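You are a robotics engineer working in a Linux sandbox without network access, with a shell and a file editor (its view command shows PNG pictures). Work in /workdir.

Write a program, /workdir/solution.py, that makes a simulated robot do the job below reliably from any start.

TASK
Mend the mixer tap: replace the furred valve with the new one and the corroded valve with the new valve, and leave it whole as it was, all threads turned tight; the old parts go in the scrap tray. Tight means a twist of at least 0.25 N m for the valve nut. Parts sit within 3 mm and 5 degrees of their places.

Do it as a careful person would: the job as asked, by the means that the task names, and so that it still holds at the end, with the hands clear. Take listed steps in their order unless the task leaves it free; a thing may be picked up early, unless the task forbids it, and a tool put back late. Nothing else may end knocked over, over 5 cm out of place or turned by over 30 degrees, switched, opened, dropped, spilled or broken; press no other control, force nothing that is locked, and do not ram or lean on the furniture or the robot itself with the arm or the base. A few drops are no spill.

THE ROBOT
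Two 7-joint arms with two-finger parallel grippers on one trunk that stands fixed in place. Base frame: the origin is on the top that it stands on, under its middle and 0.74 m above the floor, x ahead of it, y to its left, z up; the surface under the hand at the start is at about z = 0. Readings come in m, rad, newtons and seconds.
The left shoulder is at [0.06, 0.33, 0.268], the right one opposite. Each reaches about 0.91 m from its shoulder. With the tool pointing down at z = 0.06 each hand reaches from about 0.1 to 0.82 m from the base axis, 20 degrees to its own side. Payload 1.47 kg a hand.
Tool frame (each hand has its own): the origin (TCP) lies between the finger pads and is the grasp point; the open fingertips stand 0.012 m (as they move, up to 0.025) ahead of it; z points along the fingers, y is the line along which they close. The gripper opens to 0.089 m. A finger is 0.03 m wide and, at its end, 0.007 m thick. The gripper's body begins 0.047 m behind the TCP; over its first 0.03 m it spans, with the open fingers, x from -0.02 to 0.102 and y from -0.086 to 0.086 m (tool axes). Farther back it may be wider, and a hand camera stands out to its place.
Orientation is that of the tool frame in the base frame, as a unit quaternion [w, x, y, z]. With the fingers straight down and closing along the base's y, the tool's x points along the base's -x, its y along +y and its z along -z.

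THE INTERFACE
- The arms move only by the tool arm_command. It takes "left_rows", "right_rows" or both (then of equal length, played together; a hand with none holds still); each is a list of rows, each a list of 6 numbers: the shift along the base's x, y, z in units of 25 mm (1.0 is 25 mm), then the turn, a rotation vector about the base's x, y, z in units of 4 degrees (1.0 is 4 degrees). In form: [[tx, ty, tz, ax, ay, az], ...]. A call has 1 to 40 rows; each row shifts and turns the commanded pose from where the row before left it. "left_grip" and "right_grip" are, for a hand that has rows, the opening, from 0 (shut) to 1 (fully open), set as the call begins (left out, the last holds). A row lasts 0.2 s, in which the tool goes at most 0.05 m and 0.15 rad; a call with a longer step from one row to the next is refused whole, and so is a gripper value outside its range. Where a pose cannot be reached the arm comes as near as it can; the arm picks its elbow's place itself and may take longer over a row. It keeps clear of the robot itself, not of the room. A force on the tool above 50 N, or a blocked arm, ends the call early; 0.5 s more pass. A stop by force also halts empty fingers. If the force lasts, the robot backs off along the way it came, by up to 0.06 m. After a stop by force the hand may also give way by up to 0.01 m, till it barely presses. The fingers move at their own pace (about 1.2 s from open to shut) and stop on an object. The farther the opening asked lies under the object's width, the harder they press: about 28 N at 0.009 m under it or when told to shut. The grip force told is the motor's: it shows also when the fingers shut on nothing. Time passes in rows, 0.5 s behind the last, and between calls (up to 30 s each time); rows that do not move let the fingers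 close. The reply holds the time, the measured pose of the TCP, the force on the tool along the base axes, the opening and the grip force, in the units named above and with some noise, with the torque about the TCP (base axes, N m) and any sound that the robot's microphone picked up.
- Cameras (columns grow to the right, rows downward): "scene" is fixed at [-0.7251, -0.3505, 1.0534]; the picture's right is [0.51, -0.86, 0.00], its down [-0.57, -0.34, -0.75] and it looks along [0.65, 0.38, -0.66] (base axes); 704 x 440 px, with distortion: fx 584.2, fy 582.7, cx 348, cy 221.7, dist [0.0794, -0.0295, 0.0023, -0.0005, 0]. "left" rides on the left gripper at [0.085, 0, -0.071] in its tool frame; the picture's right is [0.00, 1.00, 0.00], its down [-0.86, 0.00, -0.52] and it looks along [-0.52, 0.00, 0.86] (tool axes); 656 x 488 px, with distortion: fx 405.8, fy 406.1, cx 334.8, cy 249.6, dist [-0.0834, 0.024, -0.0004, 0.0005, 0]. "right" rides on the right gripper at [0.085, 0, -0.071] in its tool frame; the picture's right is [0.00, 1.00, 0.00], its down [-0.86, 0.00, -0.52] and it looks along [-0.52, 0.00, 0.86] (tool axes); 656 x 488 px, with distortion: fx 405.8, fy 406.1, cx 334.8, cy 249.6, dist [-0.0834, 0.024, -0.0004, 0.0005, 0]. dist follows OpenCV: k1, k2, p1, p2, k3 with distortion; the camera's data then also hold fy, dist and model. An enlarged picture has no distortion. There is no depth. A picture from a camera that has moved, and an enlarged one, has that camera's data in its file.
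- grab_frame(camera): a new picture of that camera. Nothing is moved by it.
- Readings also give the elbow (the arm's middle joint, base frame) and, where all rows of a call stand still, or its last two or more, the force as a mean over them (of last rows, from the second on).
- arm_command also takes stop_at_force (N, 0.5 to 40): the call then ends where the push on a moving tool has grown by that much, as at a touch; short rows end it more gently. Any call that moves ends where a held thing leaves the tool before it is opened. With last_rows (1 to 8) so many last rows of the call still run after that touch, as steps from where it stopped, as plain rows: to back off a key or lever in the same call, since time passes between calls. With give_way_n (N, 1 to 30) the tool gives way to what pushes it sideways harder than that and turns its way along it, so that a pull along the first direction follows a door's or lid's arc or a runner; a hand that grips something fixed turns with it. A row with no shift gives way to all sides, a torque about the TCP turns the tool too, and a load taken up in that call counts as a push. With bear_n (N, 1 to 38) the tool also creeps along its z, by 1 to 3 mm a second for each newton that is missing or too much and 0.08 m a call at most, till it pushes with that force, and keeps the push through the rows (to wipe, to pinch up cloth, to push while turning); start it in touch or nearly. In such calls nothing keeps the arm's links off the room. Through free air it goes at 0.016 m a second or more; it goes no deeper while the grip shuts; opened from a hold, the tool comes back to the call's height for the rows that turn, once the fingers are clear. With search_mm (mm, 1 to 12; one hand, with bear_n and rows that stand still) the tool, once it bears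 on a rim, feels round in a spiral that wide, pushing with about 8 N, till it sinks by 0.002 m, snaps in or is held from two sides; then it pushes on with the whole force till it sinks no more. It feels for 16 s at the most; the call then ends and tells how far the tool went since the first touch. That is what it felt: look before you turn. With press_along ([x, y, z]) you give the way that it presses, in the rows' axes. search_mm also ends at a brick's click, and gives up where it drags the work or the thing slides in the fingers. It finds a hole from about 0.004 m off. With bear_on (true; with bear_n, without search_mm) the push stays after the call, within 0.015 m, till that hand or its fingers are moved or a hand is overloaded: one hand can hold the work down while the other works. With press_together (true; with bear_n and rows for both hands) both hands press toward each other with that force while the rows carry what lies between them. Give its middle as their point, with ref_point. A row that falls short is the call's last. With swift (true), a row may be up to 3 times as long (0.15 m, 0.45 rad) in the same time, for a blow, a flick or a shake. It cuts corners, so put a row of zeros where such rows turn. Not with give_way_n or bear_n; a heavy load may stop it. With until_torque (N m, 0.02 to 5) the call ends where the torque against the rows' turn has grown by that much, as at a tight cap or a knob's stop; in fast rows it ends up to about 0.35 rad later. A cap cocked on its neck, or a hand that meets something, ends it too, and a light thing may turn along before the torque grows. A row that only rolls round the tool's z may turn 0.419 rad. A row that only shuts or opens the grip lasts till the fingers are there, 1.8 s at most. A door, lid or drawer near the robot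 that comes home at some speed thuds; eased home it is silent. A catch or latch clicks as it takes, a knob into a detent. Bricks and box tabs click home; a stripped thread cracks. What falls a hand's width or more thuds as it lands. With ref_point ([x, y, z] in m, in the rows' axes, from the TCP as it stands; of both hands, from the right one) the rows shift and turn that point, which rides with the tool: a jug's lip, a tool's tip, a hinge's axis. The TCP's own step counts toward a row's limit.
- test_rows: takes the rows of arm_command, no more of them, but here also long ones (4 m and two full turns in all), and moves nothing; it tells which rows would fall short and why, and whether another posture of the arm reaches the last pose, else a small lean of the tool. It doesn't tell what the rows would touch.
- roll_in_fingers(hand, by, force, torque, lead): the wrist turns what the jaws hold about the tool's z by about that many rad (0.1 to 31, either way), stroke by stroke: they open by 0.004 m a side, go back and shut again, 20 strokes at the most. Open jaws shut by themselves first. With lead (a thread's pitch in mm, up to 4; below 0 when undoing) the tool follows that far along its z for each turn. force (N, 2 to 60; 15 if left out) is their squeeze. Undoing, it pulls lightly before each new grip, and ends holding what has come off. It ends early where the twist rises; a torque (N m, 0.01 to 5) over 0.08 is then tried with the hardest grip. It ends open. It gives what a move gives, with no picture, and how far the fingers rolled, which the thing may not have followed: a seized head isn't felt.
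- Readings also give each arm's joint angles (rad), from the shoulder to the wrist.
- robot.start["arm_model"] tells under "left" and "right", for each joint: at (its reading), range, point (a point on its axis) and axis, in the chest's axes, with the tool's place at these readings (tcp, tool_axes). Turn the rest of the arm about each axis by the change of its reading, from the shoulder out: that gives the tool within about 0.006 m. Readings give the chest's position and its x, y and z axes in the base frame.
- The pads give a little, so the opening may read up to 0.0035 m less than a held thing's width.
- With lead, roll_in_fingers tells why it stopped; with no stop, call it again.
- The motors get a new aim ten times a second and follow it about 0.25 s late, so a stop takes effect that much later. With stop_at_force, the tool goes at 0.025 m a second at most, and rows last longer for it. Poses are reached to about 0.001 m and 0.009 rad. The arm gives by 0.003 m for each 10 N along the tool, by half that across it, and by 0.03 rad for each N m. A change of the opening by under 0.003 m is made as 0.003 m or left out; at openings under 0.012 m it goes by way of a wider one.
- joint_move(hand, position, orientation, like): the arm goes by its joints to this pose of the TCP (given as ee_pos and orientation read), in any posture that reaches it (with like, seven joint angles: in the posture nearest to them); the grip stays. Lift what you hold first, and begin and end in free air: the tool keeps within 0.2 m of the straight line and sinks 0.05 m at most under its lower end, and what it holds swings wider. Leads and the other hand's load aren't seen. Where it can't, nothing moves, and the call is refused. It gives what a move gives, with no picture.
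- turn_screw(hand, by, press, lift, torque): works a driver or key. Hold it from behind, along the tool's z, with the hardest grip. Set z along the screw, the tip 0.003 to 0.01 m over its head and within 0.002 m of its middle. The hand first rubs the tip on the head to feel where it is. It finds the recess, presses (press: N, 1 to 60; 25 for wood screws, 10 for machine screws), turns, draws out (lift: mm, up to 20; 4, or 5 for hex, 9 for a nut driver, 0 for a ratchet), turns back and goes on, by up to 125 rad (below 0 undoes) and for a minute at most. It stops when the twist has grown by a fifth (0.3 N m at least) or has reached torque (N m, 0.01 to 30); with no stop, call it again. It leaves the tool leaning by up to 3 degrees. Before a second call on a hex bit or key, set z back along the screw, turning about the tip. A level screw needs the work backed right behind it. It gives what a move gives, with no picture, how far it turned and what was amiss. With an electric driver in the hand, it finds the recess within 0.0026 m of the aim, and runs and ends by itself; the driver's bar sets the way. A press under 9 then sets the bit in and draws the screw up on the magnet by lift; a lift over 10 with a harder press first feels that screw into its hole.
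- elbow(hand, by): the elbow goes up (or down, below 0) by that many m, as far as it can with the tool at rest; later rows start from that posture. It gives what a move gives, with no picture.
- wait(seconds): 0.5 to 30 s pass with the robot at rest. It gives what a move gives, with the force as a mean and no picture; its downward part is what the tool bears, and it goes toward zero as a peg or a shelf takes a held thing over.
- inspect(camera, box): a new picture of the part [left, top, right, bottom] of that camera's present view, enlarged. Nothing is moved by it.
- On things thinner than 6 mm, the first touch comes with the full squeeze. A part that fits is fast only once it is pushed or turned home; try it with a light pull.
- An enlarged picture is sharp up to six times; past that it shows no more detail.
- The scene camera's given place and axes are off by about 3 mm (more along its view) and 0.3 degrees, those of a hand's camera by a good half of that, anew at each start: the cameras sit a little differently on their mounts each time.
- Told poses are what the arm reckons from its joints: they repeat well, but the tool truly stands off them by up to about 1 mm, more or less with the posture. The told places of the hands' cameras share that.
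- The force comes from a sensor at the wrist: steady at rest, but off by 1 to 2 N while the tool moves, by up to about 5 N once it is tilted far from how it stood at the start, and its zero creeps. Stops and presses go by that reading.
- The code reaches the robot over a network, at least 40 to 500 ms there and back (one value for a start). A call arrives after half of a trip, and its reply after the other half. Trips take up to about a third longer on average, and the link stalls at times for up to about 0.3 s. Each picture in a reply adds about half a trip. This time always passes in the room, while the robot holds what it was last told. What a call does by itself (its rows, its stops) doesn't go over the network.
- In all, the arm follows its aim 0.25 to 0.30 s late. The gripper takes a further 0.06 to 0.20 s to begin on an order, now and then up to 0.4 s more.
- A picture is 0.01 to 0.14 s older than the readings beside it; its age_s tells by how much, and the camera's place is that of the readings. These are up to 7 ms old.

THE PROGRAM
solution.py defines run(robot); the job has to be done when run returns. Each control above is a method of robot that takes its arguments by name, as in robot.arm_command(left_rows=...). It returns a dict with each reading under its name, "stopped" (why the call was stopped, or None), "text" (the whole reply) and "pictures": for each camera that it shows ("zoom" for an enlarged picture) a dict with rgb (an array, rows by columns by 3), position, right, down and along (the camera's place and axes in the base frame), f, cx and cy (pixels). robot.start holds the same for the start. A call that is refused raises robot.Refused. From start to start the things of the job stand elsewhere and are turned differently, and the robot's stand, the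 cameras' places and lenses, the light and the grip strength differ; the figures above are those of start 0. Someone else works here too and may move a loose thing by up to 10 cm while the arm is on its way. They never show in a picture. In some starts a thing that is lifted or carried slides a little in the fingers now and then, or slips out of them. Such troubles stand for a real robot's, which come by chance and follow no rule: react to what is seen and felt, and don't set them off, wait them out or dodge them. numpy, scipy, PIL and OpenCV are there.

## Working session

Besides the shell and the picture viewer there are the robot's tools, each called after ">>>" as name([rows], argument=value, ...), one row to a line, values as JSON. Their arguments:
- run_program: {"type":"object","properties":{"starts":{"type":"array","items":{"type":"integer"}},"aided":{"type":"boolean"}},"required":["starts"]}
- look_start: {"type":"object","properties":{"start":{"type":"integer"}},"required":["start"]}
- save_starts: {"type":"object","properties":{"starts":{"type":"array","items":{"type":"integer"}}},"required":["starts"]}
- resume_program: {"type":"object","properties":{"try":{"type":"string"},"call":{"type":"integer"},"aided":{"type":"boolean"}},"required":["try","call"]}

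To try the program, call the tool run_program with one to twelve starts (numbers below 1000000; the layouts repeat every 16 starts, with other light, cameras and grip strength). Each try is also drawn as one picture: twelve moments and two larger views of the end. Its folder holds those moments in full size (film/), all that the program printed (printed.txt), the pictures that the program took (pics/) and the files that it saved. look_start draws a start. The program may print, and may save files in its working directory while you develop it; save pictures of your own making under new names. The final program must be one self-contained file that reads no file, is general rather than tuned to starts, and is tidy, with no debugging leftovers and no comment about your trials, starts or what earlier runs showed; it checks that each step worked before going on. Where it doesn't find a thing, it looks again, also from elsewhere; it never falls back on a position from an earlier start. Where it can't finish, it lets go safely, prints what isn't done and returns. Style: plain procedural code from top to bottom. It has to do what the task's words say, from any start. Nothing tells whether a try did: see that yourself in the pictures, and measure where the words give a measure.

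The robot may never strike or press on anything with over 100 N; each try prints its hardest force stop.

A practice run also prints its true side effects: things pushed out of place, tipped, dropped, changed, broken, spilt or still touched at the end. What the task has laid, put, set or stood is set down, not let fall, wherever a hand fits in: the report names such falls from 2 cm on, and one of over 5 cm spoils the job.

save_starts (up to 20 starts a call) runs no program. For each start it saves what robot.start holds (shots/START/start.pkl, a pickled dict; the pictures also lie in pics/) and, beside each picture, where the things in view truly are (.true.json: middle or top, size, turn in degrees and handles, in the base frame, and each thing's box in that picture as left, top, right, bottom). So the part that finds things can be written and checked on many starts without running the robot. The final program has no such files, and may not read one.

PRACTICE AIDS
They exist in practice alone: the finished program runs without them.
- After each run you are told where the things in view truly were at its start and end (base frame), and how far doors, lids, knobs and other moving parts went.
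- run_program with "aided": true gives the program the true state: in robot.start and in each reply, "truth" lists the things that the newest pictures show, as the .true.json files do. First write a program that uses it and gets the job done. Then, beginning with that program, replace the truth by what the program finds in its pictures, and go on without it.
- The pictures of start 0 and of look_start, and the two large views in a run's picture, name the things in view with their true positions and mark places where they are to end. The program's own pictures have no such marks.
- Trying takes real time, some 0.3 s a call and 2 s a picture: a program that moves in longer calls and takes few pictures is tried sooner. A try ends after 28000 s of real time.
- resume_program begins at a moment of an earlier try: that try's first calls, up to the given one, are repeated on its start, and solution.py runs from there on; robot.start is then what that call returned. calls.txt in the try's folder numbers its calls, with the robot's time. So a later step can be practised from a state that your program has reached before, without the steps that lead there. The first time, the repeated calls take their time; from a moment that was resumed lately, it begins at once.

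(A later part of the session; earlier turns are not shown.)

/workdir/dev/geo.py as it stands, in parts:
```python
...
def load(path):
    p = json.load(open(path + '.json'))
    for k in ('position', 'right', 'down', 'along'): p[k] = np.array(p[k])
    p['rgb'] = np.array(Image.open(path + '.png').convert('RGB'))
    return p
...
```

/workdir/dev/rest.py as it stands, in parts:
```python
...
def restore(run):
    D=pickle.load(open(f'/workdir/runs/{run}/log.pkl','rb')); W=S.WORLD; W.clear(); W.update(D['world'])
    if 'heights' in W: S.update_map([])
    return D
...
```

View /workdir/start0/pics/000_scene.png

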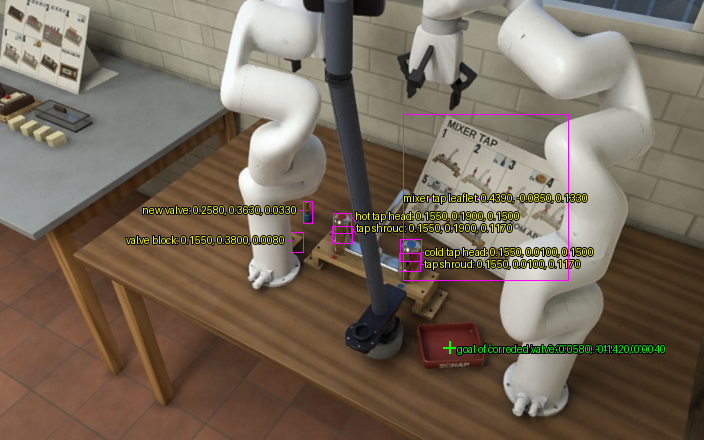

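```bash
cd /workdir && cat dev/geo.py; ls shots; ls shots/0; cat shots/0/pics/*scene*.true.json | head -c 3000
```

```text
import numpy as np, cv2, json, pickle
from PIL import Image
def load(path):
    p = json.load(open(path + '.json'))
    for k in ('position', 'right', 'down', 'along'): p[k] = np.array(p[k])
    p['rgb'] = np.array(Image.open(path + '.png').convert('RGB'))
    return p
def start(s): return pickle.load(open(f'/workdir/shots/{s}/start.pkl', 'rb'))
def things(s): return json.load(open(f'/workdir/shots/{s}/pics/000_scene.true.json'))['things']
def project(p, X):
    d = np.asarray(X, float) - p['position']; z = d @ p['along']
    x, y = d @ p['right'] / z, d @ p['down'] / z
    if 'dist' in p:
        k1, k2, p1, p2, k3 = p['dist']; r = x * x + y * y; g = 1 + r * (k1 + r * (k2 + r * k3))
        x, y = x * g + 2 * p1 * x * y + p2 * (r + 2 * x * x), y * g + p1 * (r + 2 * y * y) + 2 * p2 * x * y
    return np.stack([p['cx'] + p['f'] * x, p['cy'] + p.get('fy', p['f']) * y], -1), z
def warp(p, o, a, b, ra, rb, res, grid):
    A = np.arange(ra[0], ra[1], res); B = np.arange(rb[1], rb[0], -res)
    X = np.array(o) + A[None, :, None] * np.array(a) + B[:, None, None] * np.array(b)
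    uv, z = project(p, X); uv[z < 0.02] = -10
    im = cv2.remap(p['rgb'], uv[..., 0].astype('f4'), uv[..., 1].astype('f4'), cv2.INTER_CUBIC)
    ov = im.copy()
    for g in np.arange(np.ceil(ra[0] / grid), ra[1] / grid) * grid:
        x = int(round((g - ra[0]) / res)); cv2.line(ov, (x, 0), (x, len(B)), (0, 255, 0), 1); cv2.putText(im, '%d' % round(g * 1000), (x + 2, 12), 0, 0.35, (255, 255, 0)); cv2.putText(ov, '%d' % round(g * 1000), (x + 2, 12), 0, 0.35, (255, 255, 0))
    for g in np.arange(np.ceil(rb[0] / grid), rb[1] / grid) * grid:
        y = int(round((rb[1] - g) / res)); cv2.line(ov, (0, y), (len(A), y), (0, 255, 0), 1); cv2.putText(im, '%d' % round(g * 1000), (2, y - 2), 0, 0.35, (255, 255, 0)); cv2.putText(ov, '%d' % round(g * 1000), (2, y - 2), 0, 0.35, (255, 255, 0))
    return cv2.addWeighted(im, 0.65, ov, 0.35, 0)
def tapframe(s):
    t = {x['name']: x for x in things(s)}
    h, c = np.array(t['hot tap head']['centre']), np.array(t['cold tap head']['centre'])
    u = (c - h) / 0.18; o = (h + c) / 2; o[2] = 0
    return o, u, np.cross([0, 0, 1], u)
def sheet(ims, cols, path):
    w = max(i.shape[1] for i in ims); h = max(i.shape[0] for i in ims)
    W = np.zeros((h * ((len(ims) + cols - 1) // cols), w * cols, 3), 'u1')
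    for k, i in enumerate(ims): W[(k // cols) * h:(k // cols) * h + i.shape[0], (k % cols) * w:(k % cols) * w + i.shape[1]] = i
    Image.fromarray(W).save(path)
0
1
10
11
12
13
14
15
2
3
4
5
6
7
8
9
pics
start.pkl
{"time_s": 0.0, "things": [{"name": "new valve", "centre": [0.258, 0.363, 0.033], "size": [0.024, 0.024, 0.066], "yaw": -178.0, "tilt": 0, "foot_top_z": [0.0, 0.066], "box": [303, 201, 312, 223]}, {"name": "tap shroud", "centre": [0.155, 0.19, 0.117], "size": [0.047, 0.047, 0.03], "yaw": -90.0, "tilt": 0, "foot_top_z": [0.102, 0.133], "box": [332, 226, 352, 243]}, {"name": "tap shroud", "centre": [0.155, 0.01, 0.117], "size": [0.047, 0.047, 0.03], "yaw": -90.0, "tilt": 0, "foot_top_z": [0.102, 0.133], "box": [399, 253, 420, 271]}, {"name": "hot tap head", "centre": [0.155, 0.19, 0.15], "size": [0.042, 0.042, 0.033], "yaw": -90.0, "tilt": 0, "foot_top_z": [0.134, 0.166], "box": [333, 213, 351, 233]}, {"name": "cold tap head", "centre": [0.155, 0.01, 0.15], "size": [0.042, 0.042, 0.033], "yaw": -90.0, "tilt": 0, "foot_top_z": [0.134, 0.166], "box": [400, 239, 421, 261]}, {"name": "tap scrap", "top": [0.058, -0.142, 0.004], "size": [0.124, 0.094], "yaw": -56.0}, {"name": "mixer tap leaflet", "centre": [0.439, -0.085, 0.133], "size": [0.42, 0.193, 0.265], "yaw": -104.0, "tilt": 0, "foot_top_z": [0.0, 0.265], "box": [403, 114, 568, 280]}, {"name": "valve block", "centre": [0.155, 0.38, 0.008], "size": [0.11, 0.05, 0.016], "yaw": -90.0, "tilt": 0, "foot_top_z": [0.0, 0.016], "box": [291, 232, 303, 252]}]}
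```

```bash
cd /workdir && awk 'NR>=128 && NR<=275' runs/024_start3/printed.txt | grep -v "regrip_nut" | cut -c1-215 | head -120; tail -5 runs/024_start3/printed.txt | cut -c1-200
```

```text
  162 r 294 6 [0.1843 0.0040 0.1411 -180 -0] j3 0.03 F[-0.4, 0.4, 0.2] Tz 0.00 op 0.0316 g 0 travel<go_over<pick_up<fetch 
  164 pic right snap<pick_up<fetch<fit
   FIT new valve [0.1811 0.0021 0.    ] score 0.85 truth ('new valve', [0.181, 0.001, 0.033], 0)
  165 r 296 1 [0.1808 0.0022 0.1411 -180 0] j3 0.04 F[-0.3, 0.2, 0.1] Tz 0.01 op 0.0316 g 0 straight<pick_up<fetch<fit 
  166 r 302 27 [0.1810 0.0025 0.0537 -179 -0] j3 0.05 F[-0.2, 0.2, 0.2] Tz 0.00 op 0.0316 g 0 feel_down<close_on<pick_up<fetch 
  167 r 304 1 [0.1809 0.0024 0.0536 -179 -0] j3 0.05 F[-0.1, 0.3, 0.1] Tz 0.00 op 0.0156 g 28 set_jaws<close_on<pick_up<fetch 
  168 pic right _inhand<pick_up<fetch<fit
   INHAND gripped new valve true mid [-0.1 -0.4 20.6] thought [-0.1  0.  20.6] tilt 0 new valve
  169 r 305 2 [0.1808 0.0015 0.0989 -180 -0] j3 0.06 F[-0.1, 0.3, -0.5] Tz 0.00 op 0.0156 g 28 straight<pick_up<fetch<fit 
  171 r 312 25 [0.2555 0.0414 0.2344 60 -0] j3 0.30 F[-0.2, 0.2, -0.2] Tz 0.00 op 0.0156 g 28 travel<carry_over<put_on<fit 
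  173 pic right _inhand<put_on<fit
   INHAND arrived new valve true mid [-0.6 -0.2 20.4] thought [-0.1  0.  20.6] tilt 0 new valve
  174 r 313 1 [0.2552 0.0414 0.2343 60 -0] j3 0.30 F[-0.4, 0.1, -0.3] Tz -0.01 op 0.0156 g 28 settle<put_on<fit 
  175 r 319 22 [0.2549 0.0412 0.1710 60 -0] j3 0.32 F[-0.1, 0.1, -0.1] Tz 0.00 op 0.0156 g 28 feel_down<put_on<fit 
  176 r 323 16 [0.2554 0.0412 0.1417 60 -0] j3 0.33 F[-0.4, -0.1, 0.5] Tz 0.00 op 0.0156 g 28 feel_down<put_on<fit stopped in row 16 (right hand): the force on the tool changed by as much as was asked; the commanded
  177 r 325 1 [0.2554 0.0412 0.1416 60 -0] j3 0.33 F[-0.4, 0.2, 0.1] Tz 0.01 op 0.0316 g 0 set_jaws<let_go<fit 
  178 r 326 4 [0.2554 0.0409 0.2345 60 -0] j3 0.32 F[-0.3, 0.3, -0.1] Tz -0.01 op 0.0316 g 0 straight<fit 
  180 r 329 4 [0.2465 0.0246 0.2798 60 0] j3 0.30 F[-0.2, 0.3, -0.2] Tz -0.02 op 0.0548 g 0 travel<go_over<pick_up<fetch 
  181 r 332 JM [0.4006 -0.1198 0.2802 -90 -0] j3 0.03 F[-0.4, 0.2, 0.0] Tz 0.01 op 0.0548 g 0 travel<go_over<pick_up<fetch 
  183 r 335 8 [0.4007 -0.1189 0.0899 -90 0] j3 0.07 F[-0.4, -0.1, 0.1] Tz 0.00 op 0.0548 g 0 travel<go_over<pick_up<fetch 
  185 pic right snap<pick_up<fetch<fit
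   FIT hot nut [ 0.4    -0.1189  0.    ] score 1.09 truth ('valve nut', [0.4, -0.12, 0.008], 0)
  186 r 337 1 [0.4000 -0.1200 0.0913 -90 -0] j3 0.06 F[-0.5, 0.1, 0.0] Tz 0.01 op 0.0548 g 0 straight<pick_up<fetch<fit 
  187 r 342 22 [0.4003 -0.1184 0.0288 -90 -0] j3 0.06 F[-0.3, 0.1, 0.2] Tz 0.00 op 0.0548 g 0 feel_down<close_on<pick_up<fetch 
  188 r 343 1 [0.4000 -0.1185 0.0287 -90 -0] j3 0.06 F[-0.3, 0.0, 0.0] Tz 0.00 op 0.0548 g 0 settle<close_on<pick_up<fetch 
  189 r 346 1 [0.4000 -0.1185 0.0288 -90 0] j3 0.06 F[-0.4, -0.3, 0.1] Tz 0.01 op 0.0388 g 27 set_jaws<close_on<pick_up<fetch 
  190 pic right _inhand<pick_up<fetch<fit
   INHAND gripped hot nut true mid [ 1.5 -0.  20.8] thought [ 0.3  0.  21.1] tilt 0 valve nut
  191 r 347 2 [0.3990 -0.1191 0.0741 -90 0] j3 0.07 F[-0.3, -0.1, -0.5] Tz -0.01 op 0.0388 g 27 straight<pick_up<fetch<fit 
  193 r 350 8 [0.3991 -0.1195 0.2795 -90 0] j3 0.08 F[-0.4, -0.1, -0.9] Tz 0.00 op 0.0388 g 27 travel<carry_over<put_on<screw_on 
  194 r 356 JM [0.2462 0.0229 0.2800 -155 0] j3 -0.06 F[-0.3, 0.1, -0.7] Tz 0.01 op 0.0388 g 27 travel<carry_over<put_on<screw_on 
  196 r 359 6 [0.2545 0.0421 0.2099 -155 0] j3 -0.05 F[-0.2, 0.0, -0.6] Tz 0.01 op 0.0388 g 27 travel<carry_over<put_on<screw_on 
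  198 pic right _inhand<put_on<screw_on<fit
   INHAND arrived hot nut true mid [ 1.8 -0.4 20.9] thought [ 0.3  0.  21.1] tilt 0 valve nut
  199 r 360 1 [0.2545 0.0421 0.2098 -155 0] j3 -0.05 F[-0.2, 0.0, -0.6] Tz 0.01 op 0.0388 g 27 settle<put_on<screw_on<fit 
  200 r 362 1 [0.2553 0.0414 0.2095 -155 0] j3 -0.05 F[-0.3, 0.0, -0.6] Tz 0.01 op 0.0388 g 27 settle<put_on<screw_on<fit 
  201 r 367 22 [0.2552 0.0411 0.1503 -155 0] j3 -0.05 F[-0.3, 0.0, -0.6] Tz 0.01 op 0.0388 g 27 feel_down<put_on<screw_on<fit 
  202 r 370 14 [0.2556 0.0406 0.1373 -155 0] j3 -0.04 F[-0.1, -0.4, 0.4] Tz 0.00 op 0.0384 g 27 feel_down<put_on<screw_on<fit stopped in row 11 (right hand): the force on the tool changed by as much as was asked; th
  203 r 374 17 [0.2543 0.0407 0.1360 -40 -0] j3 0.13 F[-3.3, -2.2, 3.4] Tz 0.04 op 0.0384 g 27 turn<screw_on<fit 
  208 r 389 22 [0.2549 0.0402 0.1354 -40 -0] j3 0.29 F[0.5, 1.6, -2.4] Tz -0.04 op 0.0388 g 27 turn<screw_on<fit 
  213 r 403 22 [0.2547 0.0406 0.1349 -40 0] j3 0.38 F[-1.8, -2.4, 0.3] Tz 0.03 op 0.0388 g 27 turn<screw_on<fit 
  218 r 417 22 [0.2547 0.0405 0.1340 -40 0] j3 0.44 F[1.8, -1.4, 0.2] Tz 0.04 op 0.0388 g 28 turn<screw_on<fit 
  223 r 427 22 [0.2546 0.0416 0.1335 109 -0] j3 0.41 F[-0.8, 3.1, 0.1] Tz -0.03 op 0.0388 g 28 turn<screw_on<fit stopped in row 11 (right hand): the torque grew by the amount asked; the commanded pose is now the mea
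  224 r 428 1 [0.2556 0.0396 0.1334 109 -0] j3 0.41 F[-0.5, 0.0, 0.1] Tz 0.00 op 0.0460 g 0 set_jaws<screw_on<fit 
  229 r 435 2 [0.2552 0.0415 0.1333 82 -0] j3 0.43 F[2.2, 2.1, 0.1] Tz 0.05 op 0.0384 g 28 turn<screw_on<fit 
  230 r 436 2 [0.2552 0.0415 0.1333 82 -0] j3 0.43 F[2.2, 2.1, 0.0] Tz 0.05 op 0.0384 g 28 turn<screw_on<fit 
  231 r 438 2 [0.2552 0.0415 0.1333 81 -0] j3 0.43 F[2.1, 2.1, 0.1] Tz 0.04 op 0.0384 g 28 turn<screw_on<fit 
  232 r 439 2 [0.2553 0.0416 0.1333 80 -0] j3 0.43 F[1.8, 1.5, 0.1] Tz -0.01 op 0.0384 g 28 turn<screw_on<fit 
  233 r 440 2 [0.2553 0.0415 0.1333 79 -0] j3 0.43 F[2.1, 1.8, 0.0] Tz 0.09 op 0.0384 g 28 turn<screw_on<fit 
  234 r 442 2 [0.2553 0.0415 0.1333 79 -0] j3 0.43 F[2.2, 1.8, 0.0] Tz 0.08 op 0.0384 g 28 turn<screw_on<fit 
  235 r 443 2 [0.2553 0.0415 0.1333 78 -0] j3 0.43 F[2.3, 2.1, 0.0] Tz 0.11 op 0.0384 g 28 turn<screw_on<fit 
  236 r 444 2 [0.2553 0.0415 0.1333 78 -0] j3 0.43 F[1.8, 1.4, 0.0] Tz 0.16 op 0.0384 g 28 turn<screw_on<fit 
  237 r 445 2 [0.2553 0.0415 0.1333 77 -0] j3 0.43 F[2.2, 1.9, -0.1] Tz 0.16 op 0.0384 g 28 turn<screw_on<fit 
  238 r 447 2 [0.2554 0.0415 0.1333 76 0] j3 0.43 F[2.2, 1.9, -0.1] Tz 0.15 op 0.0384 g 28 turn<screw_on<fit 
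  239 r 448 2 [0.2554 0.0415 0.1333 75 -0] j3 0.43 F[4.0, 1.0, -0.1] Tz 0.19 op 0.0384 g 28 turn<screw_on<fit 
  240 r 449 2 [0.2554 0.0415 0.1333 75 -0] j3 0.43 F[4.0, 0.8, 0.0] Tz 0.26 op 0.0384 g 28 turn<screw_on<fit 
nut: 3.0 turns, 0.26 N m
  241 r 451 1 [0.2554 0.0415 0.1333 75 0] j3 0.43 F[-0.3, 0.0, -0.1] Tz 0.00 op 0.0548 g 0 set_jaws<screw_on<fit 
  242 r 452 3 [0.2546 0.0407 0.2100 74 -0] j3 0.41 F[-0.2, 0.0, -0.1] Tz 0.01 op 0.0548 g 0 straight<screw_on<fit 
  244 r 456 12 [0.3906 0.1602 0.1059 75 0] j3 0.37 F[-0.3, -0.1, 0.1] Tz 0.00 op 0.0628 g 0 travel<go_over<pick_up<fetch 
  246 pic right snap<pick_up<fetch<fit
   FIT hot shroud [0.39   0.1589 0.    ] score 0.71 truth ('tap shroud', [0.391, 0.158, 0.015], 0)
  247 r 458 1 [0.3903 0.1587 0.1059 75 0] j3 0.37 F[-0.4, 0.0, 0.1] Tz 0.00 op 0.0628 g 0 straight<pick_up<fetch<fit 
  248 r 464 25 [0.3899 0.1591 0.0285 75 -0] j3 0.33 F[-0.5, 0.1, 0.3] Tz 0.01 op 0.0628 g 0 feel_down<close_on<pick_up<fetch 
  249 r 466 1 [0.3898 0.1590 0.0284 75 -0] j3 0.33 F[-0.6, 0.0, 0.5] Tz 0.00 op 0.0467 g 28 set_jaws<close_on<pick_up<fetch 
  250 pic right _inhand<pick_up<fetch<fit
   INHAND gripped hot shroud true mid [ 0.1  0.2 13.4] thought [-0.   0.  13.1] tilt 0 tap shroud
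  251 r 468 2 [0.3897 0.1585 0.0738 75 0] j3 0.36 F[-0.4, 0.0, -0.6] Tz 0.00 op 0.0467 g 27 straight<pick_up<fetch<fit 
  253 r 473 19 [0.2550 0.0408 0.2098 90 0] j3 0.48 F[-0.4, 0.1, -0.4] Tz 0.02 op 0.0467 g 27 travel<carry_over<put_on<fit 
  255 pic right _inhand<put_on<fit
   INHAND arrived hot shroud true mid [ 0.2  0.  12.8] thought [-0.   0.  13.1] tilt 0 tap shroud
  256 r 479 20 [0.2555 0.0413 0.1587 90 -0] j3 0.50 F[-0.4, 0.3, -0.4] Tz 0.01 op 0.0467 g 27 feel_down<put_on<fit 
  257 r 480 1 [0.2555 0.0413 0.1588 90 -0] j3 0.50 F[-0.3, 0.3, -0.4] Tz 0.01 op 0.0467 g 28 settle<put_on<fit 
  258 r 481 1 [0.2547 0.0405 0.1588 90 -0] j3 0.50 F[-0.4, 0.5, -0.5] Tz 0.00 op 0.0467 g 27 settle<put_on<fit 
  259 r 482 1 [0.2539 0.0412 0.1586 90 -0] j3 0.50 F[-0.3, 0.3, -0.4] Tz 0.01 op 0.0467 g 27 settle<put_on<fit 
  260 r 486 16 [0.2552 0.0411 0.1303 90 0] j3 0.51 F[-0.6, 0.1, 0.8] Tz 0.00 op 0.0467 g 28 feel_down<put_on<fit stopped in row 16 (right hand): the force on the tool changed by as much as was asked; the commanded p
  261 r 488 1 [0.2552 0.0411 0.1302 90 0] j3 0.51 F[-0.4, 0.2, 0.1] Tz 0.01 op 0.0628 g 0 set_jaws<let_go<fit 
  262 r 489 3 [0.2550 0.0410 0.2098 90 0] j3 0.49 F[-0.3, 0.1, -0.2] Tz 0.01 op 0.0628 g 0 straight<fit 
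  264 r 491 4 [0.2940 0.1159 0.2092 90 -0] j3 0.52 F[-0.3, 0.4, -0.1] Tz 0.00 op 0.0588 g 0 travel<go_over<pick_up<fetch 
  265 r 493 JM [0.4001 0.0405 0.2097 75 -0] j3 -0.04 F[-0.5, 0.6, 0.0] Tz 0.01 op 0.0588 g 0 travel<go_over<pick_up<fetch 
  267 r 495 5 [0.3995 0.0407 0.1073 75 0] j3 -0.02 F[-0.3, 0.3, 0.1] Tz 0.01 op 0.0588 g 0 travel<go_over<pick_up<fetch 
  269 pic right snap<pick_up<fetch<fit
   FIT hot head [0.3998 0.0408 0.    ] score 1.49 truth ('hot tap head', [0.4, 0.04, 0.016], 0)
  270 r 497 1 [0.3996 0.0410 0.1078 75 -0] j3 -0.01 F[-0.3, 0.4, -0.1] Tz 0.01 op 0.0588 g 0 straight<pick_up<fetch<fit 
  271 r 503 25 [0.4002 0.0410 0.0289 75 0] j3 -0.01 F[-0.3, 0.3, 0.0] Tz 0.00 op 0.0588 g 0 feel_down<close_on<pick_up<fetch 
  272 r 505 1 [0.3999 0.0408 0.0288 75 0] j3 -0.01 F[-0.3, 0.4, 0.1] Tz 0.01 op 0.0440 g 28 set_jaws<close_on<pick_up<fetch 
  273 pic right _inhand<pick_up<fetch<fit
   INHAND gripped hot head true mid [-0.8  0.2 12.8] thought [-0.1  0.  12.5] tilt 0 hot tap head
  274 r 507 2 [0.4002 0.0406 0.0743 75 -0] j3 0.00 F[-0.4, 0.3, -0.7] Tz 0.00 op 0.0440 g 27 straight<pick_up<fetch<fit 
  276 r 510 9 [0.3637 0.0016 0.2802 75 0] j3 0.03 F[-0.1, 0.4, -0.8] Tz 0.00 op 0.0440 g 28 travel<carry_over<put_on<fit 
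  277 r 512 JM [0.2688 0.0684 0.2797 45 -0] j3 0.06 F[-0.5, 0.2, -0.6] Tz 0.01 op 0.0440 g 27 travel<carry_over<put_on<fit 
  279 r 514 6 [0.2554 0.0407 0.2103 45 0] j3 0.08 F[-0.5, 0.3, -0.6] Tz 0.01 op 0.0440 g 27 travel<carry_over<put_on<fit 
  281 pic right _inhand<put_on<fit
   INHAND arrived hot head true mid [-0.8  0.1 12.3] thought [-0.1  0.  12.5] tilt 0 hot tap head
  282 r 516 1 [0.2546 0.0414 0.2103 45 -0] j3 0.08 F[-0.5, 0.2, -0.6] Tz 0.01 op 0.0440 g 27 settle<put_on<fit 
  283 r 520 15 [0.2549 0.0406 0.1854 45 0] j3 0.08 F[-0.3, 0.2, -0.6] Tz 0.00 op 0.0440 g 27 feel_down<put_on<fit 
  284 r 524 15 [0.2554 0.0414 0.1638 45 0] j3 0.09 F[-0.4, -0.1, 0.7] Tz 0.01 op 0.0440 g 27 feel_down<put_on<fit stopped in row 15 (right hand): the force on the tool changed by as much as was asked; the commanded 
  285 r 525 1 [0.2549 0.0405 0.1635 45 0] j3 0.09 F[-0.3, 0.1, 0.1] Tz 0.01 op 0.0580 g 0 set_jaws<let_go<fit 
  286 r 527 2 [0.2543 0.0414 0.2033 45 -0] j3 0.09 F[-0.4, 0.2, -0.3] Tz 0.01 op 0.0580 g 0 straight<press_home<fit 
  287 r 529 1 [0.2544 0.0416 0.2031 45 -0] j3 0.09 F[-0.3, 0.3, -0.2] Tz 0.01 op 0.0000 g 22 set_jaws<press_home<fit 
  288 r 532 30 [0.2545 0.0422 0.1919 45 -0] j3 0.09 F[-0.5, -0.1, 0.7] Tz 0.01 op 0.0000 g 22 press_home<fit stopped in row 14 (right hand): the force on the tool changed by as much as was asked; the commanded pose 
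  289 r 534 2 [0.2546 0.0423 0.1919 45 -0] j3 0.09 F[-0.6, -0.1, 2.4] Tz 0.00 op 0.0000 g 22 press_home<fit 
  290 r 535 2 [0.2548 0.0425 0.1918 45 0] j3 0.09 F[-1.1, -1.7, 6.2] Tz 0.00 op 0.0000 g 22 press_home<fit 
  291 r 536 2 [0.2548 0.0424 0.1917 45 0] j3 0.09 F[-0.9, -1.4, 7.5] Tz 0.01 op 0.0000 g 22 press_home<fit 
  292 r 538 2 [0.2548 0.0425 0.1916 45 0] j3 0.09 F[-1.7, -2.9, 10.9] Tz 0.01 op 0.0000 g 22 press_home<fit 
  293 r 539 2 [0.2549 0.0427 0.1915 45 0] j3 0.09 F[-2.2, -3.7, 13.0] Tz 0.00 op 0.0000 g 22 press_home<fit 
  294 r 540 2 [0.2549 0.0429 0.1912 45 0] j3 0.09 F[-2.7, -4.4, 14.8] Tz 0.00 op 0.0000 g 22 press_home<fit 
  295 r 541 2 [0.2549 0.0434 0.1909 45 0] j3 0.09 F[-3.5, -5.6, 18.0] Tz 0.00 op 0.0000 g 22 press_home<fit 
  296 r 542 2 [0.2551 0.0435 0.1908 45 -0] j3 0.09 F[-5.1, -5.8, 20.3] Tz -0.01 op 0.0000 g 22 press_home<fit 
  297 r 544 2 [0.2548 0.0434 0.1904 45 -0] j3 0.09 F[-5.9, -7.2, 22.6] Tz 0.00 op 0.0000 g 22 press_home<fit heard: snap
  298 r 545 2 [0.2548 0.0434 0.1903 45 -0] j3 0.09 F[-6.4, -8.3, 24.6] Tz 0.00 op 0.0000 g 22 press_home<fit 
  299 r 546 2 [0.2547 0.0432 0.1903 45 -0] j3 0.09 F[-7.4, -10.3, 28.5] Tz 0.00 op 0.0000 g 22 press_home<fit 
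  300 r 548 2 [0.2547 0.0433 0.1903 45 -0] j3 0.09 F[-8.0, -11.2, 30.7] Tz 0.01 op 0.0000 g 22 press_home<fit 
  301 r 549 2 [0.2547 0.0433 0.1903 45 -0] j3 0.09 F[-8.9, -13.0, 34.4] Tz 0.01 op 0.0000 g 22 press_home<fit 
  302 r 550 2 [0.2547 0.0433 0.1903 45 -0] j3 0.09 F[-9.4, -13.9, 36.4] Tz 0.01 op 0.0000 g 22 press_home<fit 
  303 r 551 1 [0.2545 0.0421 0.1903 45 0] j3 0.10 F[-2.9, -1.3, 12.6] Tz 0.06 op 0.0000 g 22 straight<press_home<fit 
  304 r 554 1 [0.2543 0.0420 0.1906 45 0] j3 0.10 F[-0.2, 0.2, -0.1] Tz 0.01 op 0.0584 g 0 set_jaws<press_home<fit 
  305 r 555 3 [0.2551 0.0387 0.1550 46 -0] j3 0.10 F[-0.4, 0.2, 0.0] Tz 0.01 op 0.0584 g 0 straight<press_home<fit 
  306 r 557 1 [0.2544 0.0395 0.1555 45 -0] j3 0.10 F[-2.2, 2.3, 0.0] Tz 0.08 op 0.0440 g 28 set_jaws<press_home<fit 
  307 r 559 3 [0.2544 0.0395 0.1555 45 -1] j3 0.10 F[-2.4, 2.0, 0.1] Tz 0.00 op 0.0440 g 27 press_home<fit 
  689 l 1226 3 [0.2555 -0.1396 0.1568 -44 -0] j3 0.07 F[-1.5, -4.6, -1.9] Tz 0.02 op 0.0428 g 27 press_home<fit 
  690 l 1228 1 [0.2554 -0.1397 0.1568 -44 -0] j3 0.07 F[-1.3, 0.2, -0.1] Tz 0.02 op 0.0588 g 0 set_jaws<press_home<fit 
  691 l 1229 3 [0.2568 -0.1391 0.2429 -44 -0] j3 0.08 F[-1.1, -0.3, -0.1] Tz 0.01 op 0.0588 g 0 straight<press_home<fit 
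cpu 12
                                                                                                                                                                                                        
```

```bash
cd /workdir/dev && cat > c0.py <<'E'
import json,glob,numpy as np,pickle
for s in range(16):
    T={}
    for f in glob.glob(f'/workdir/shots/{s}/pics/*.true.json'):
        for t in json.load(open(f))['things']:
            T[(t['name'],tuple(t.get('centre',t.get('top'))))]=t
    print(s,'; '.join('%s %s%s'%(n.replace('tap ','').replace('mixer ',''),np.round(c[:2],3).tolist(),' %d'%t['yaw'] if n in('tap scrap','valve block','mixer tap leaflet') else '') for (n,c),t in sorted(T.items()) if n not in('tap shroud','scrap tray')))
E
python3 c0.py; cat b5.py | head -60
```

```text
0 cold head [0.155, 0.01]; hot head [0.155, 0.19]; leaflet [0.439, -0.085] -104; new valve [0.258, 0.363]; scrap [0.058, -0.142] -56; valve block [0.155, 0.38] -90
1 cold head [0.205, -0.29]; hot head [0.205, -0.11]; new valve [0.21, 0.177]; new valve [0.27, -0.134]; scrap [0.272, -0.543] -95; valve block [0.205, 0.08] -90
2 cold head [0.59, -0.095]; hot head [0.41, -0.095]; new valve [0.123, 0.024]; new valve [0.46, -0.163]; scrap [0.835, -0.122] 37; valve block [0.22, -0.095] 0
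3 cold head [0.255, -0.14]; hot head [0.255, 0.04]; new valve [0.181, 0.001]; new valve [0.479, 0.264]; scrap [0.312, -0.349] -73; valve block [0.255, 0.23] -90
4 cold head [0.255, -0.04]; hot head [0.255, 0.14]; leaflet [0.565, -0.228] -93; new valve [0.15, 0.153]; new valve [0.372, 0.209]; scrap [0.228, -0.24] -121; valve block [0.255, 0.33] -90
5 cold head [0.59, -0.095]; hot head [0.41, -0.095]; new valve [0.14, -0.198]; new valve [0.492, -0.224]; scrap [0.843, -0.049] -12; valve block [0.22, -0.095] 0
6 cold head [0.59, -0.095]; hot head [0.41, -0.095]; new valve [0.353, -0.184]; new valve [0.438, -0.172]; scrap [0.742, -0.216] 15
7 cold head [0.205, -0.19]; hot head [0.205, -0.01]; leaflet [0.452, -0.417] -80; new valve [0.024, 0.218]; scrap [0.198, -0.394] -111
8 cold head [0.255, -0.19]; hot head [0.255, -0.01]; leaflet [0.534, -0.325] -103; new valve [0.362, 0.041]; new valve [0.394, 0.155]; scrap [0.285, -0.394] -82; valve block [0.255, 0.18] -90
9 cold head [0.255, -0.04]; hot head [0.255, 0.14]; leaflet [0.563, -0.177] -105; new valve [0.093, 0.231]; new valve [0.123, 0.119]; scrap [0.132, -0.177] -81; valve block [0.255, 0.33] -90
10 cold head [0.255, 0.16]; hot head [0.255, 0.34]; leaflet [0.524, -0.109] -78; new valve [0.188, 0.548]; new valve [0.319, 0.332]; scrap [0.154, -0.053] -126; valve block [0.255, 0.53] -90
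11 cold head [0.255, -0.19]; hot head [0.255, -0.01]; leaflet [0.571, -0.347] -78; new valve [0.138, 0.027]; new valve [0.383, 0.115]; scrap [0.229, -0.377] -74; valve block [0.255, 0.18] -90
12 cold head [0.255, -0.09]; hot head [0.255, 0.09]; leaflet [0.549, -0.311] -93; new valve [0.117, 0.006]; new valve [0.13, 0.19]; scrap [0.223, -0.298] -99; valve block [0.255, 0.28] -90
13 cold head [0.255, -0.14]; hot head [0.255, 0.04]; leaflet [0.622, -0.288] -78; new valve [0.287, 0.278]; new valve [0.34, 0.135]; valve block [0.247, 0.272] -96
14 cold head [0.255, 0.01]; hot head [0.255, 0.19]; leaflet [0.569, -0.153] -81; new valve [0.276, 0.345]; new valve [0.345, 0.36]; scrap [0.279, -0.183] -85
15 cold head [0.255, -0.14]; hot head [0.255, 0.04]; leaflet [0.525, -0.381] -108; new valve [0.371, 0.014]; new valve [0.389, 0.373]; scrap [0.267, -0.338] -57; valve block [0.255, 0.23] -90
from rest import *
import re,collections
C=collections.Counter()
for s in (1,3,4,7,9,12,14):
    L=pickle.load(open(f'../runs/024_start{s}/log.pkl','rb'))['log']
    tr=[]
    for e in L:
        if 'reply' not in e: continue
        t=e['reply']['text']
        for l in t.split('\n'):
            if not l.startswith(('left_','right_','t:','chest','left joints','right joints')) and e['name']!='test_rows': C[re.sub(r'-?[\d.]+','#',l).replace('left hand','H').replace('right hand','H')[:230]]+=1
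        if e['name']=='arm_command' and e['who'].startswith('turn<screw_on'):
            h='left' if 'left_rows' in e['args'] else 'right'; r=e['reply']
            tr.append(('*' if len(e['args'][h+'_rows'])>2 else '')+'%.2f'%r[h+'_wrist_torque'][2]+('/%.0f'%r[h+'_grasp_force'] if len(tr)==0 else ''))
    print(s,' '.join(tr))
for k,v in C.most_common(): print(v,k)
```

```bash
cd /workdir && for s in 8 9 10 13; do echo == $s; grep -n -B3 -A1 "left the tool" runs/024_start$s/printed.txt | cut -c1-250; done; grep -l "left the tool" runs/0*/printed.txt; cat dev/b6.py | head -40
```

```text
== 8
191-  244 pic right _inhand<pick_up<fetch<fit
192-   INHAND gripped hot nut true mid [ 0.  -0.6 20.4] thought [-0.1  0.  20.6] tilt 0 valve nut
193-  245 r 432 2 [0.1205 0.1217 0.0741 90 0] j3 0.05 F[-0.1, 0.1, -0.5] Tz 0.01 op 0.0388 g 28 straight<pick_up<fetch<fit 
194:  247 r 435 7 [0.1206 0.1218 0.2802 90 0] j3 0.09 F[0.2, 0.1, 0.2] Tz 0.01 op 0.0252 g 2 travel<carry_over<put_on<screw_on heard: thud | stopped in row 7 (right hand): the held thing left the tool; the commanded pose is now the measured one
195-the hot nut slipped out of the fingers
== 9
138-  176 r 302 5 [0.1505 0.0495 0.1781 150 0] j3 0.04 F[0.1, -0.1, -1.2] Tz 0.00 op 0.0389 g 28 travel<park<strip 
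139-  178 pic right snap<park<strip
140-  179 r 304 4 [0.1498 0.0506 0.0748 150 0] j3 0.07 F[0.1, 0.6, -1.3] Tz 0.01 op 0.0389 g 28 straight<park<strip 
141:  180 r 306 20 [0.1503 0.0505 0.0518 150 0] j3 0.07 F[-0.2, 0.2, -0.4] Tz 0.00 op 0.0000 g 7 feel_down<set_down<park<strip stopped in row 5 (right hand): the held thing left the tool; the commanded pose is now the measured one
142-the hot nut slipped out of the fingers
== 10
40-  55 pic left _inhand<pull_off<strip
41-   INHAND gripped hot head true mid [ 0.2 -0.  11.7] thought [-0.4  0.  12. ] tilt 0 hot tap head
42-  56 l 84 5 [0.2544 0.3403 0.1749 -45 -0] j3 -0.02 F[0.2, 0.1, -1.1] Tz 0.00 op 0.0441 g 28 straight<pull_off<strip heard: pop
43:  57 l 85 3 [0.2546 0.3399 0.2103 -45 1] j3 -0.02 F[0.2, 0.1, -0.4] Tz 0.01 op 0.0296 g 1 straight<pull_off<strip stopped in row 3 (left hand): the held thing left the tool; the commanded pose is now the measured one
44-the hot head slipped out of the fingers
--
120-  141 l 240 1 [0.2544 0.3400 0.1373 23 0] j3 -0.01 F[-0.3, 0.4, -0.1] Tz 0.01 op 0.0467 g 0 straight<regrip_nut<unscrew<strip 
121-  142 l 242 1 [0.2547 0.3396 0.1375 23 0] j3 -0.01 F[-0.3, 0.3, 0.2] Tz 0.00 op 0.0389 g 27 set_jaws<regrip_nut<unscrew<strip 
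122-  143 l 246 13 [0.2545 0.3404 0.1407 146 0] j3 0.47 F[0.2, 0.3, -1.0] Tz 0.01 op 0.0389 g 27 turn<unscrew<strip 
123:  144 l 248 6 [0.2539 0.3402 0.1934 146 -0] j3 0.39 F[0.0, 0.3, -0.2] Tz 0.01 op 0.0072 g 1 straight<unscrew<strip stopped in row 5 (left hand): the held thing left the tool; the commanded pose is now the measured one
124-the hot nut slipped out of the fingers
== 13
98-  123 r 196 24 [0.2548 0.0411 0.1409 -155 -0] j3 0.40 F[-0.2, -0.2, -0.8] Tz 0.01 op 0.0389 g 28 turn<unscrew<strip 
99-  124 r 198 6 [0.2550 0.0406 0.2104 -155 0] j3 0.38 F[-0.3, -0.1, -0.8] Tz 0.00 op 0.0389 g 28 straight<unscrew<strip 
100-  126 r 199 3 [0.2546 0.0400 0.2803 -155 0] j3 0.36 F[-0.3, -0.1, -0.1] Tz 0.01 op 0.0384 g 1 travel<park<strip 
101:  127 r 200 JM [0.2548 0.0401 0.2805 -155 0] j3 0.36 F[-0.3, 0.0, 0.0] Tz 0.01 op 0.0000 g 20 travel<park<strip heard: thud | stopped (right hand): the held thing left the tool; the commanded pose is now the measured one
102-the hot nut slipped out of the fingers
runs/005_start12/printed.txt
runs/024_start10/printed.txt
runs/024_start13/printed.txt
runs/024_start8/printed.txt
runs/024_start9/printed.txt
from rest import *
import cv2
ims=[]
for s in (1,3,4,7,9,12,14):
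    run=f'024_start{s}'; L=pickle.load(open(f'../runs/{run}/log.pkl','rb'))['log']
    for i,e in enumerate(L):
        if e['name']=='grab_frame' and e['who'].startswith('snap<pick_up'):
            p=pic(run,i+1); 
            for t in e['reply']['truth']:
                if 'head' in t['name'] and t['centre'][2]<0.05:
                    c=np.array(t['centre']); px=S.project(p,c)
                    if abs(px[0]-330)<50 and 150<px[1]<350:
                        part=dict(kind='head',colour='red' if 'hot' in t['name'] else 'blue')
                        f,sc=S._fit_standing(p,part,c*[1,1,0],0.005)
                        ang=np.linspace(0,2*np.pi,96,endpoint=False)
                        out=[]
                        for z in (0.02,0.023,0.026,0.029):
                          for r in (0.017,0.019,0.021):
                            v=S.sample(p['rgb'][...,2],S.project(p,f+z*S.UP+r*S.heading(ang))[None])[0]
                            h=(np.log(v+20)*np.exp(8j*ang)).mean()
                            out.append('%5.1f/%2.0f'%((np.degrees(np.angle(h))/8-t['yaw']+22.5)%45-22.5,abs(h)*100))
                        print(s,' '.join(out))
                        x,y=px.astype(int); ims.append(cv2.resize(p['rgb'][y-80:y+80,x-80:x+80],None,fx=2,fy=2,interpolation=cv2.INTER_CUBIC).clip(0,255))
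mont(ims[:8],4)
```

```bash
cd /workdir/dev && cat > c1.py <<'E'
from rest import *
for s in (0,1,2,3,4,7,8,9,10,12,13,14):
    D=restore(f'024_start{s}'); W=S.WORLD
    T={}
    for e in D['log']:
        for t in (e.get('reply') or {}).get('truth') or []:
            if t['name'] in('new valve','valve block') : T.setdefault((t['name'],round(t['centre'][0]/0.03),round(t['centre'][1]/0.03)),t)
    print(s,[(t['name'][:7],t['centre']) for t in list(T.values())[:3]])
print(D['start']['arm_model']['left'])
E
python3 c1.py | cut -c1-900
```

```text
0 [('new val', [0.258, 0.363, 0.033]), ('valve b', [0.155, 0.38, 0.008]), ('new val', [0.263, 0.54, 0.033])]
1 [('new val', [0.21, 0.177, 0.033]), ('new val', [0.27, -0.134, 0.033]), ('valve b', [0.205, 0.08, 0.008])]
2 [('new val', [0.46, -0.163, 0.033]), ('new val', [0.123, 0.024, 0.033]), ('valve b', [0.22, -0.095, 0.008])]
3 [('new val', [0.479, 0.264, 0.033]), ('new val', [0.181, 0.001, 0.033]), ('valve b', [0.255, 0.23, 0.008])]
4 [('new val', [0.372, 0.209, 0.033]), ('new val', [0.15, 0.153, 0.033]), ('valve b', [0.255, 0.33, 0.008])]
7 [('new val', [0.024, 0.218, 0.033]), ('new val', [0.098, -0.077, 0.033]), ('valve b', [0.205, 0.18, 0.008])]
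8 [('new val', [0.394, 0.155, 0.033]), ('new val', [0.362, 0.041, 0.033]), ('valve b', [0.255, 0.18, 0.008])]
9 [('new val', [0.093, 0.231, 0.033]), ('new val', [0.123, 0.119, 0.033]), ('valve b', [0.255, 0.33, 0.008])]
10 [('new val', [0.188, 0.548, 0.033]), ('new val', [0.319, 0.332, 0.033]), ('valve b', [0.255, 0.53, 0.008])]
12 [('new val', [0.117, 0.006, 0.033]), ('new val', [0.13, 0.19, 0.033]), ('valve b', [0.255, 0.28, 0.008])]
13 [('new val', [0.287, 0.278, 0.033]), ('new val', [0.34, 0.135, 0.033]), ('valve b', [0.247, 0.272, 0.008])]
14 [('new val', [0.276, 0.345, 0.033]), ('new val', [0.345, 0.36, 0.033]), ('valve b', [0.359, 0.433, 0.008])]
{'at': [-1.57533, -0.26494, 0.31817, 1.86785, 0.08221, 1.52594, 1.87012], 'range': [[-3.05433, 3.05433], [-2.02458, 2.05949], [-3.05433, 3.05433], [-0.05236, 3.15905], [-3.05433, 3.05433], [-1.65806, 3.10669], [-3.05433, 3.05433]], 'point': [[0.06, 0.33, 0.0], [0.06, 0.33, 0.0], [0.0604, 0.2533, 0.2828], [0.0766, 0.3015, 0.2959], [0.1846, 0.6298, 0.3577], [0.1846, 0.6298, 0.3577], [0.207, 0.7025, 0.2607]], 'axis': [[0.0, 0.0, -1.0], [-1.0, -0.0046, 0.0], [-0.0012, 0.2618, -0.9651], [-0.9512, 0.2976, 0.0819], [-0.2948, -0.9545, 0.0447], [-0.9555, 0.2951, -0.0001], [-0.0001, -0.0001, 1.0]], 'slides': [False, False, False, False, False, False, False], 'tcp': [0.2071, 0.7025, 0.1109], 'tool_axes': [[-1.0, 0.0002, -0.0001], [0.0002, 1.0, 0.0001], [0.0001, 0.0001, -1.0]]}
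```

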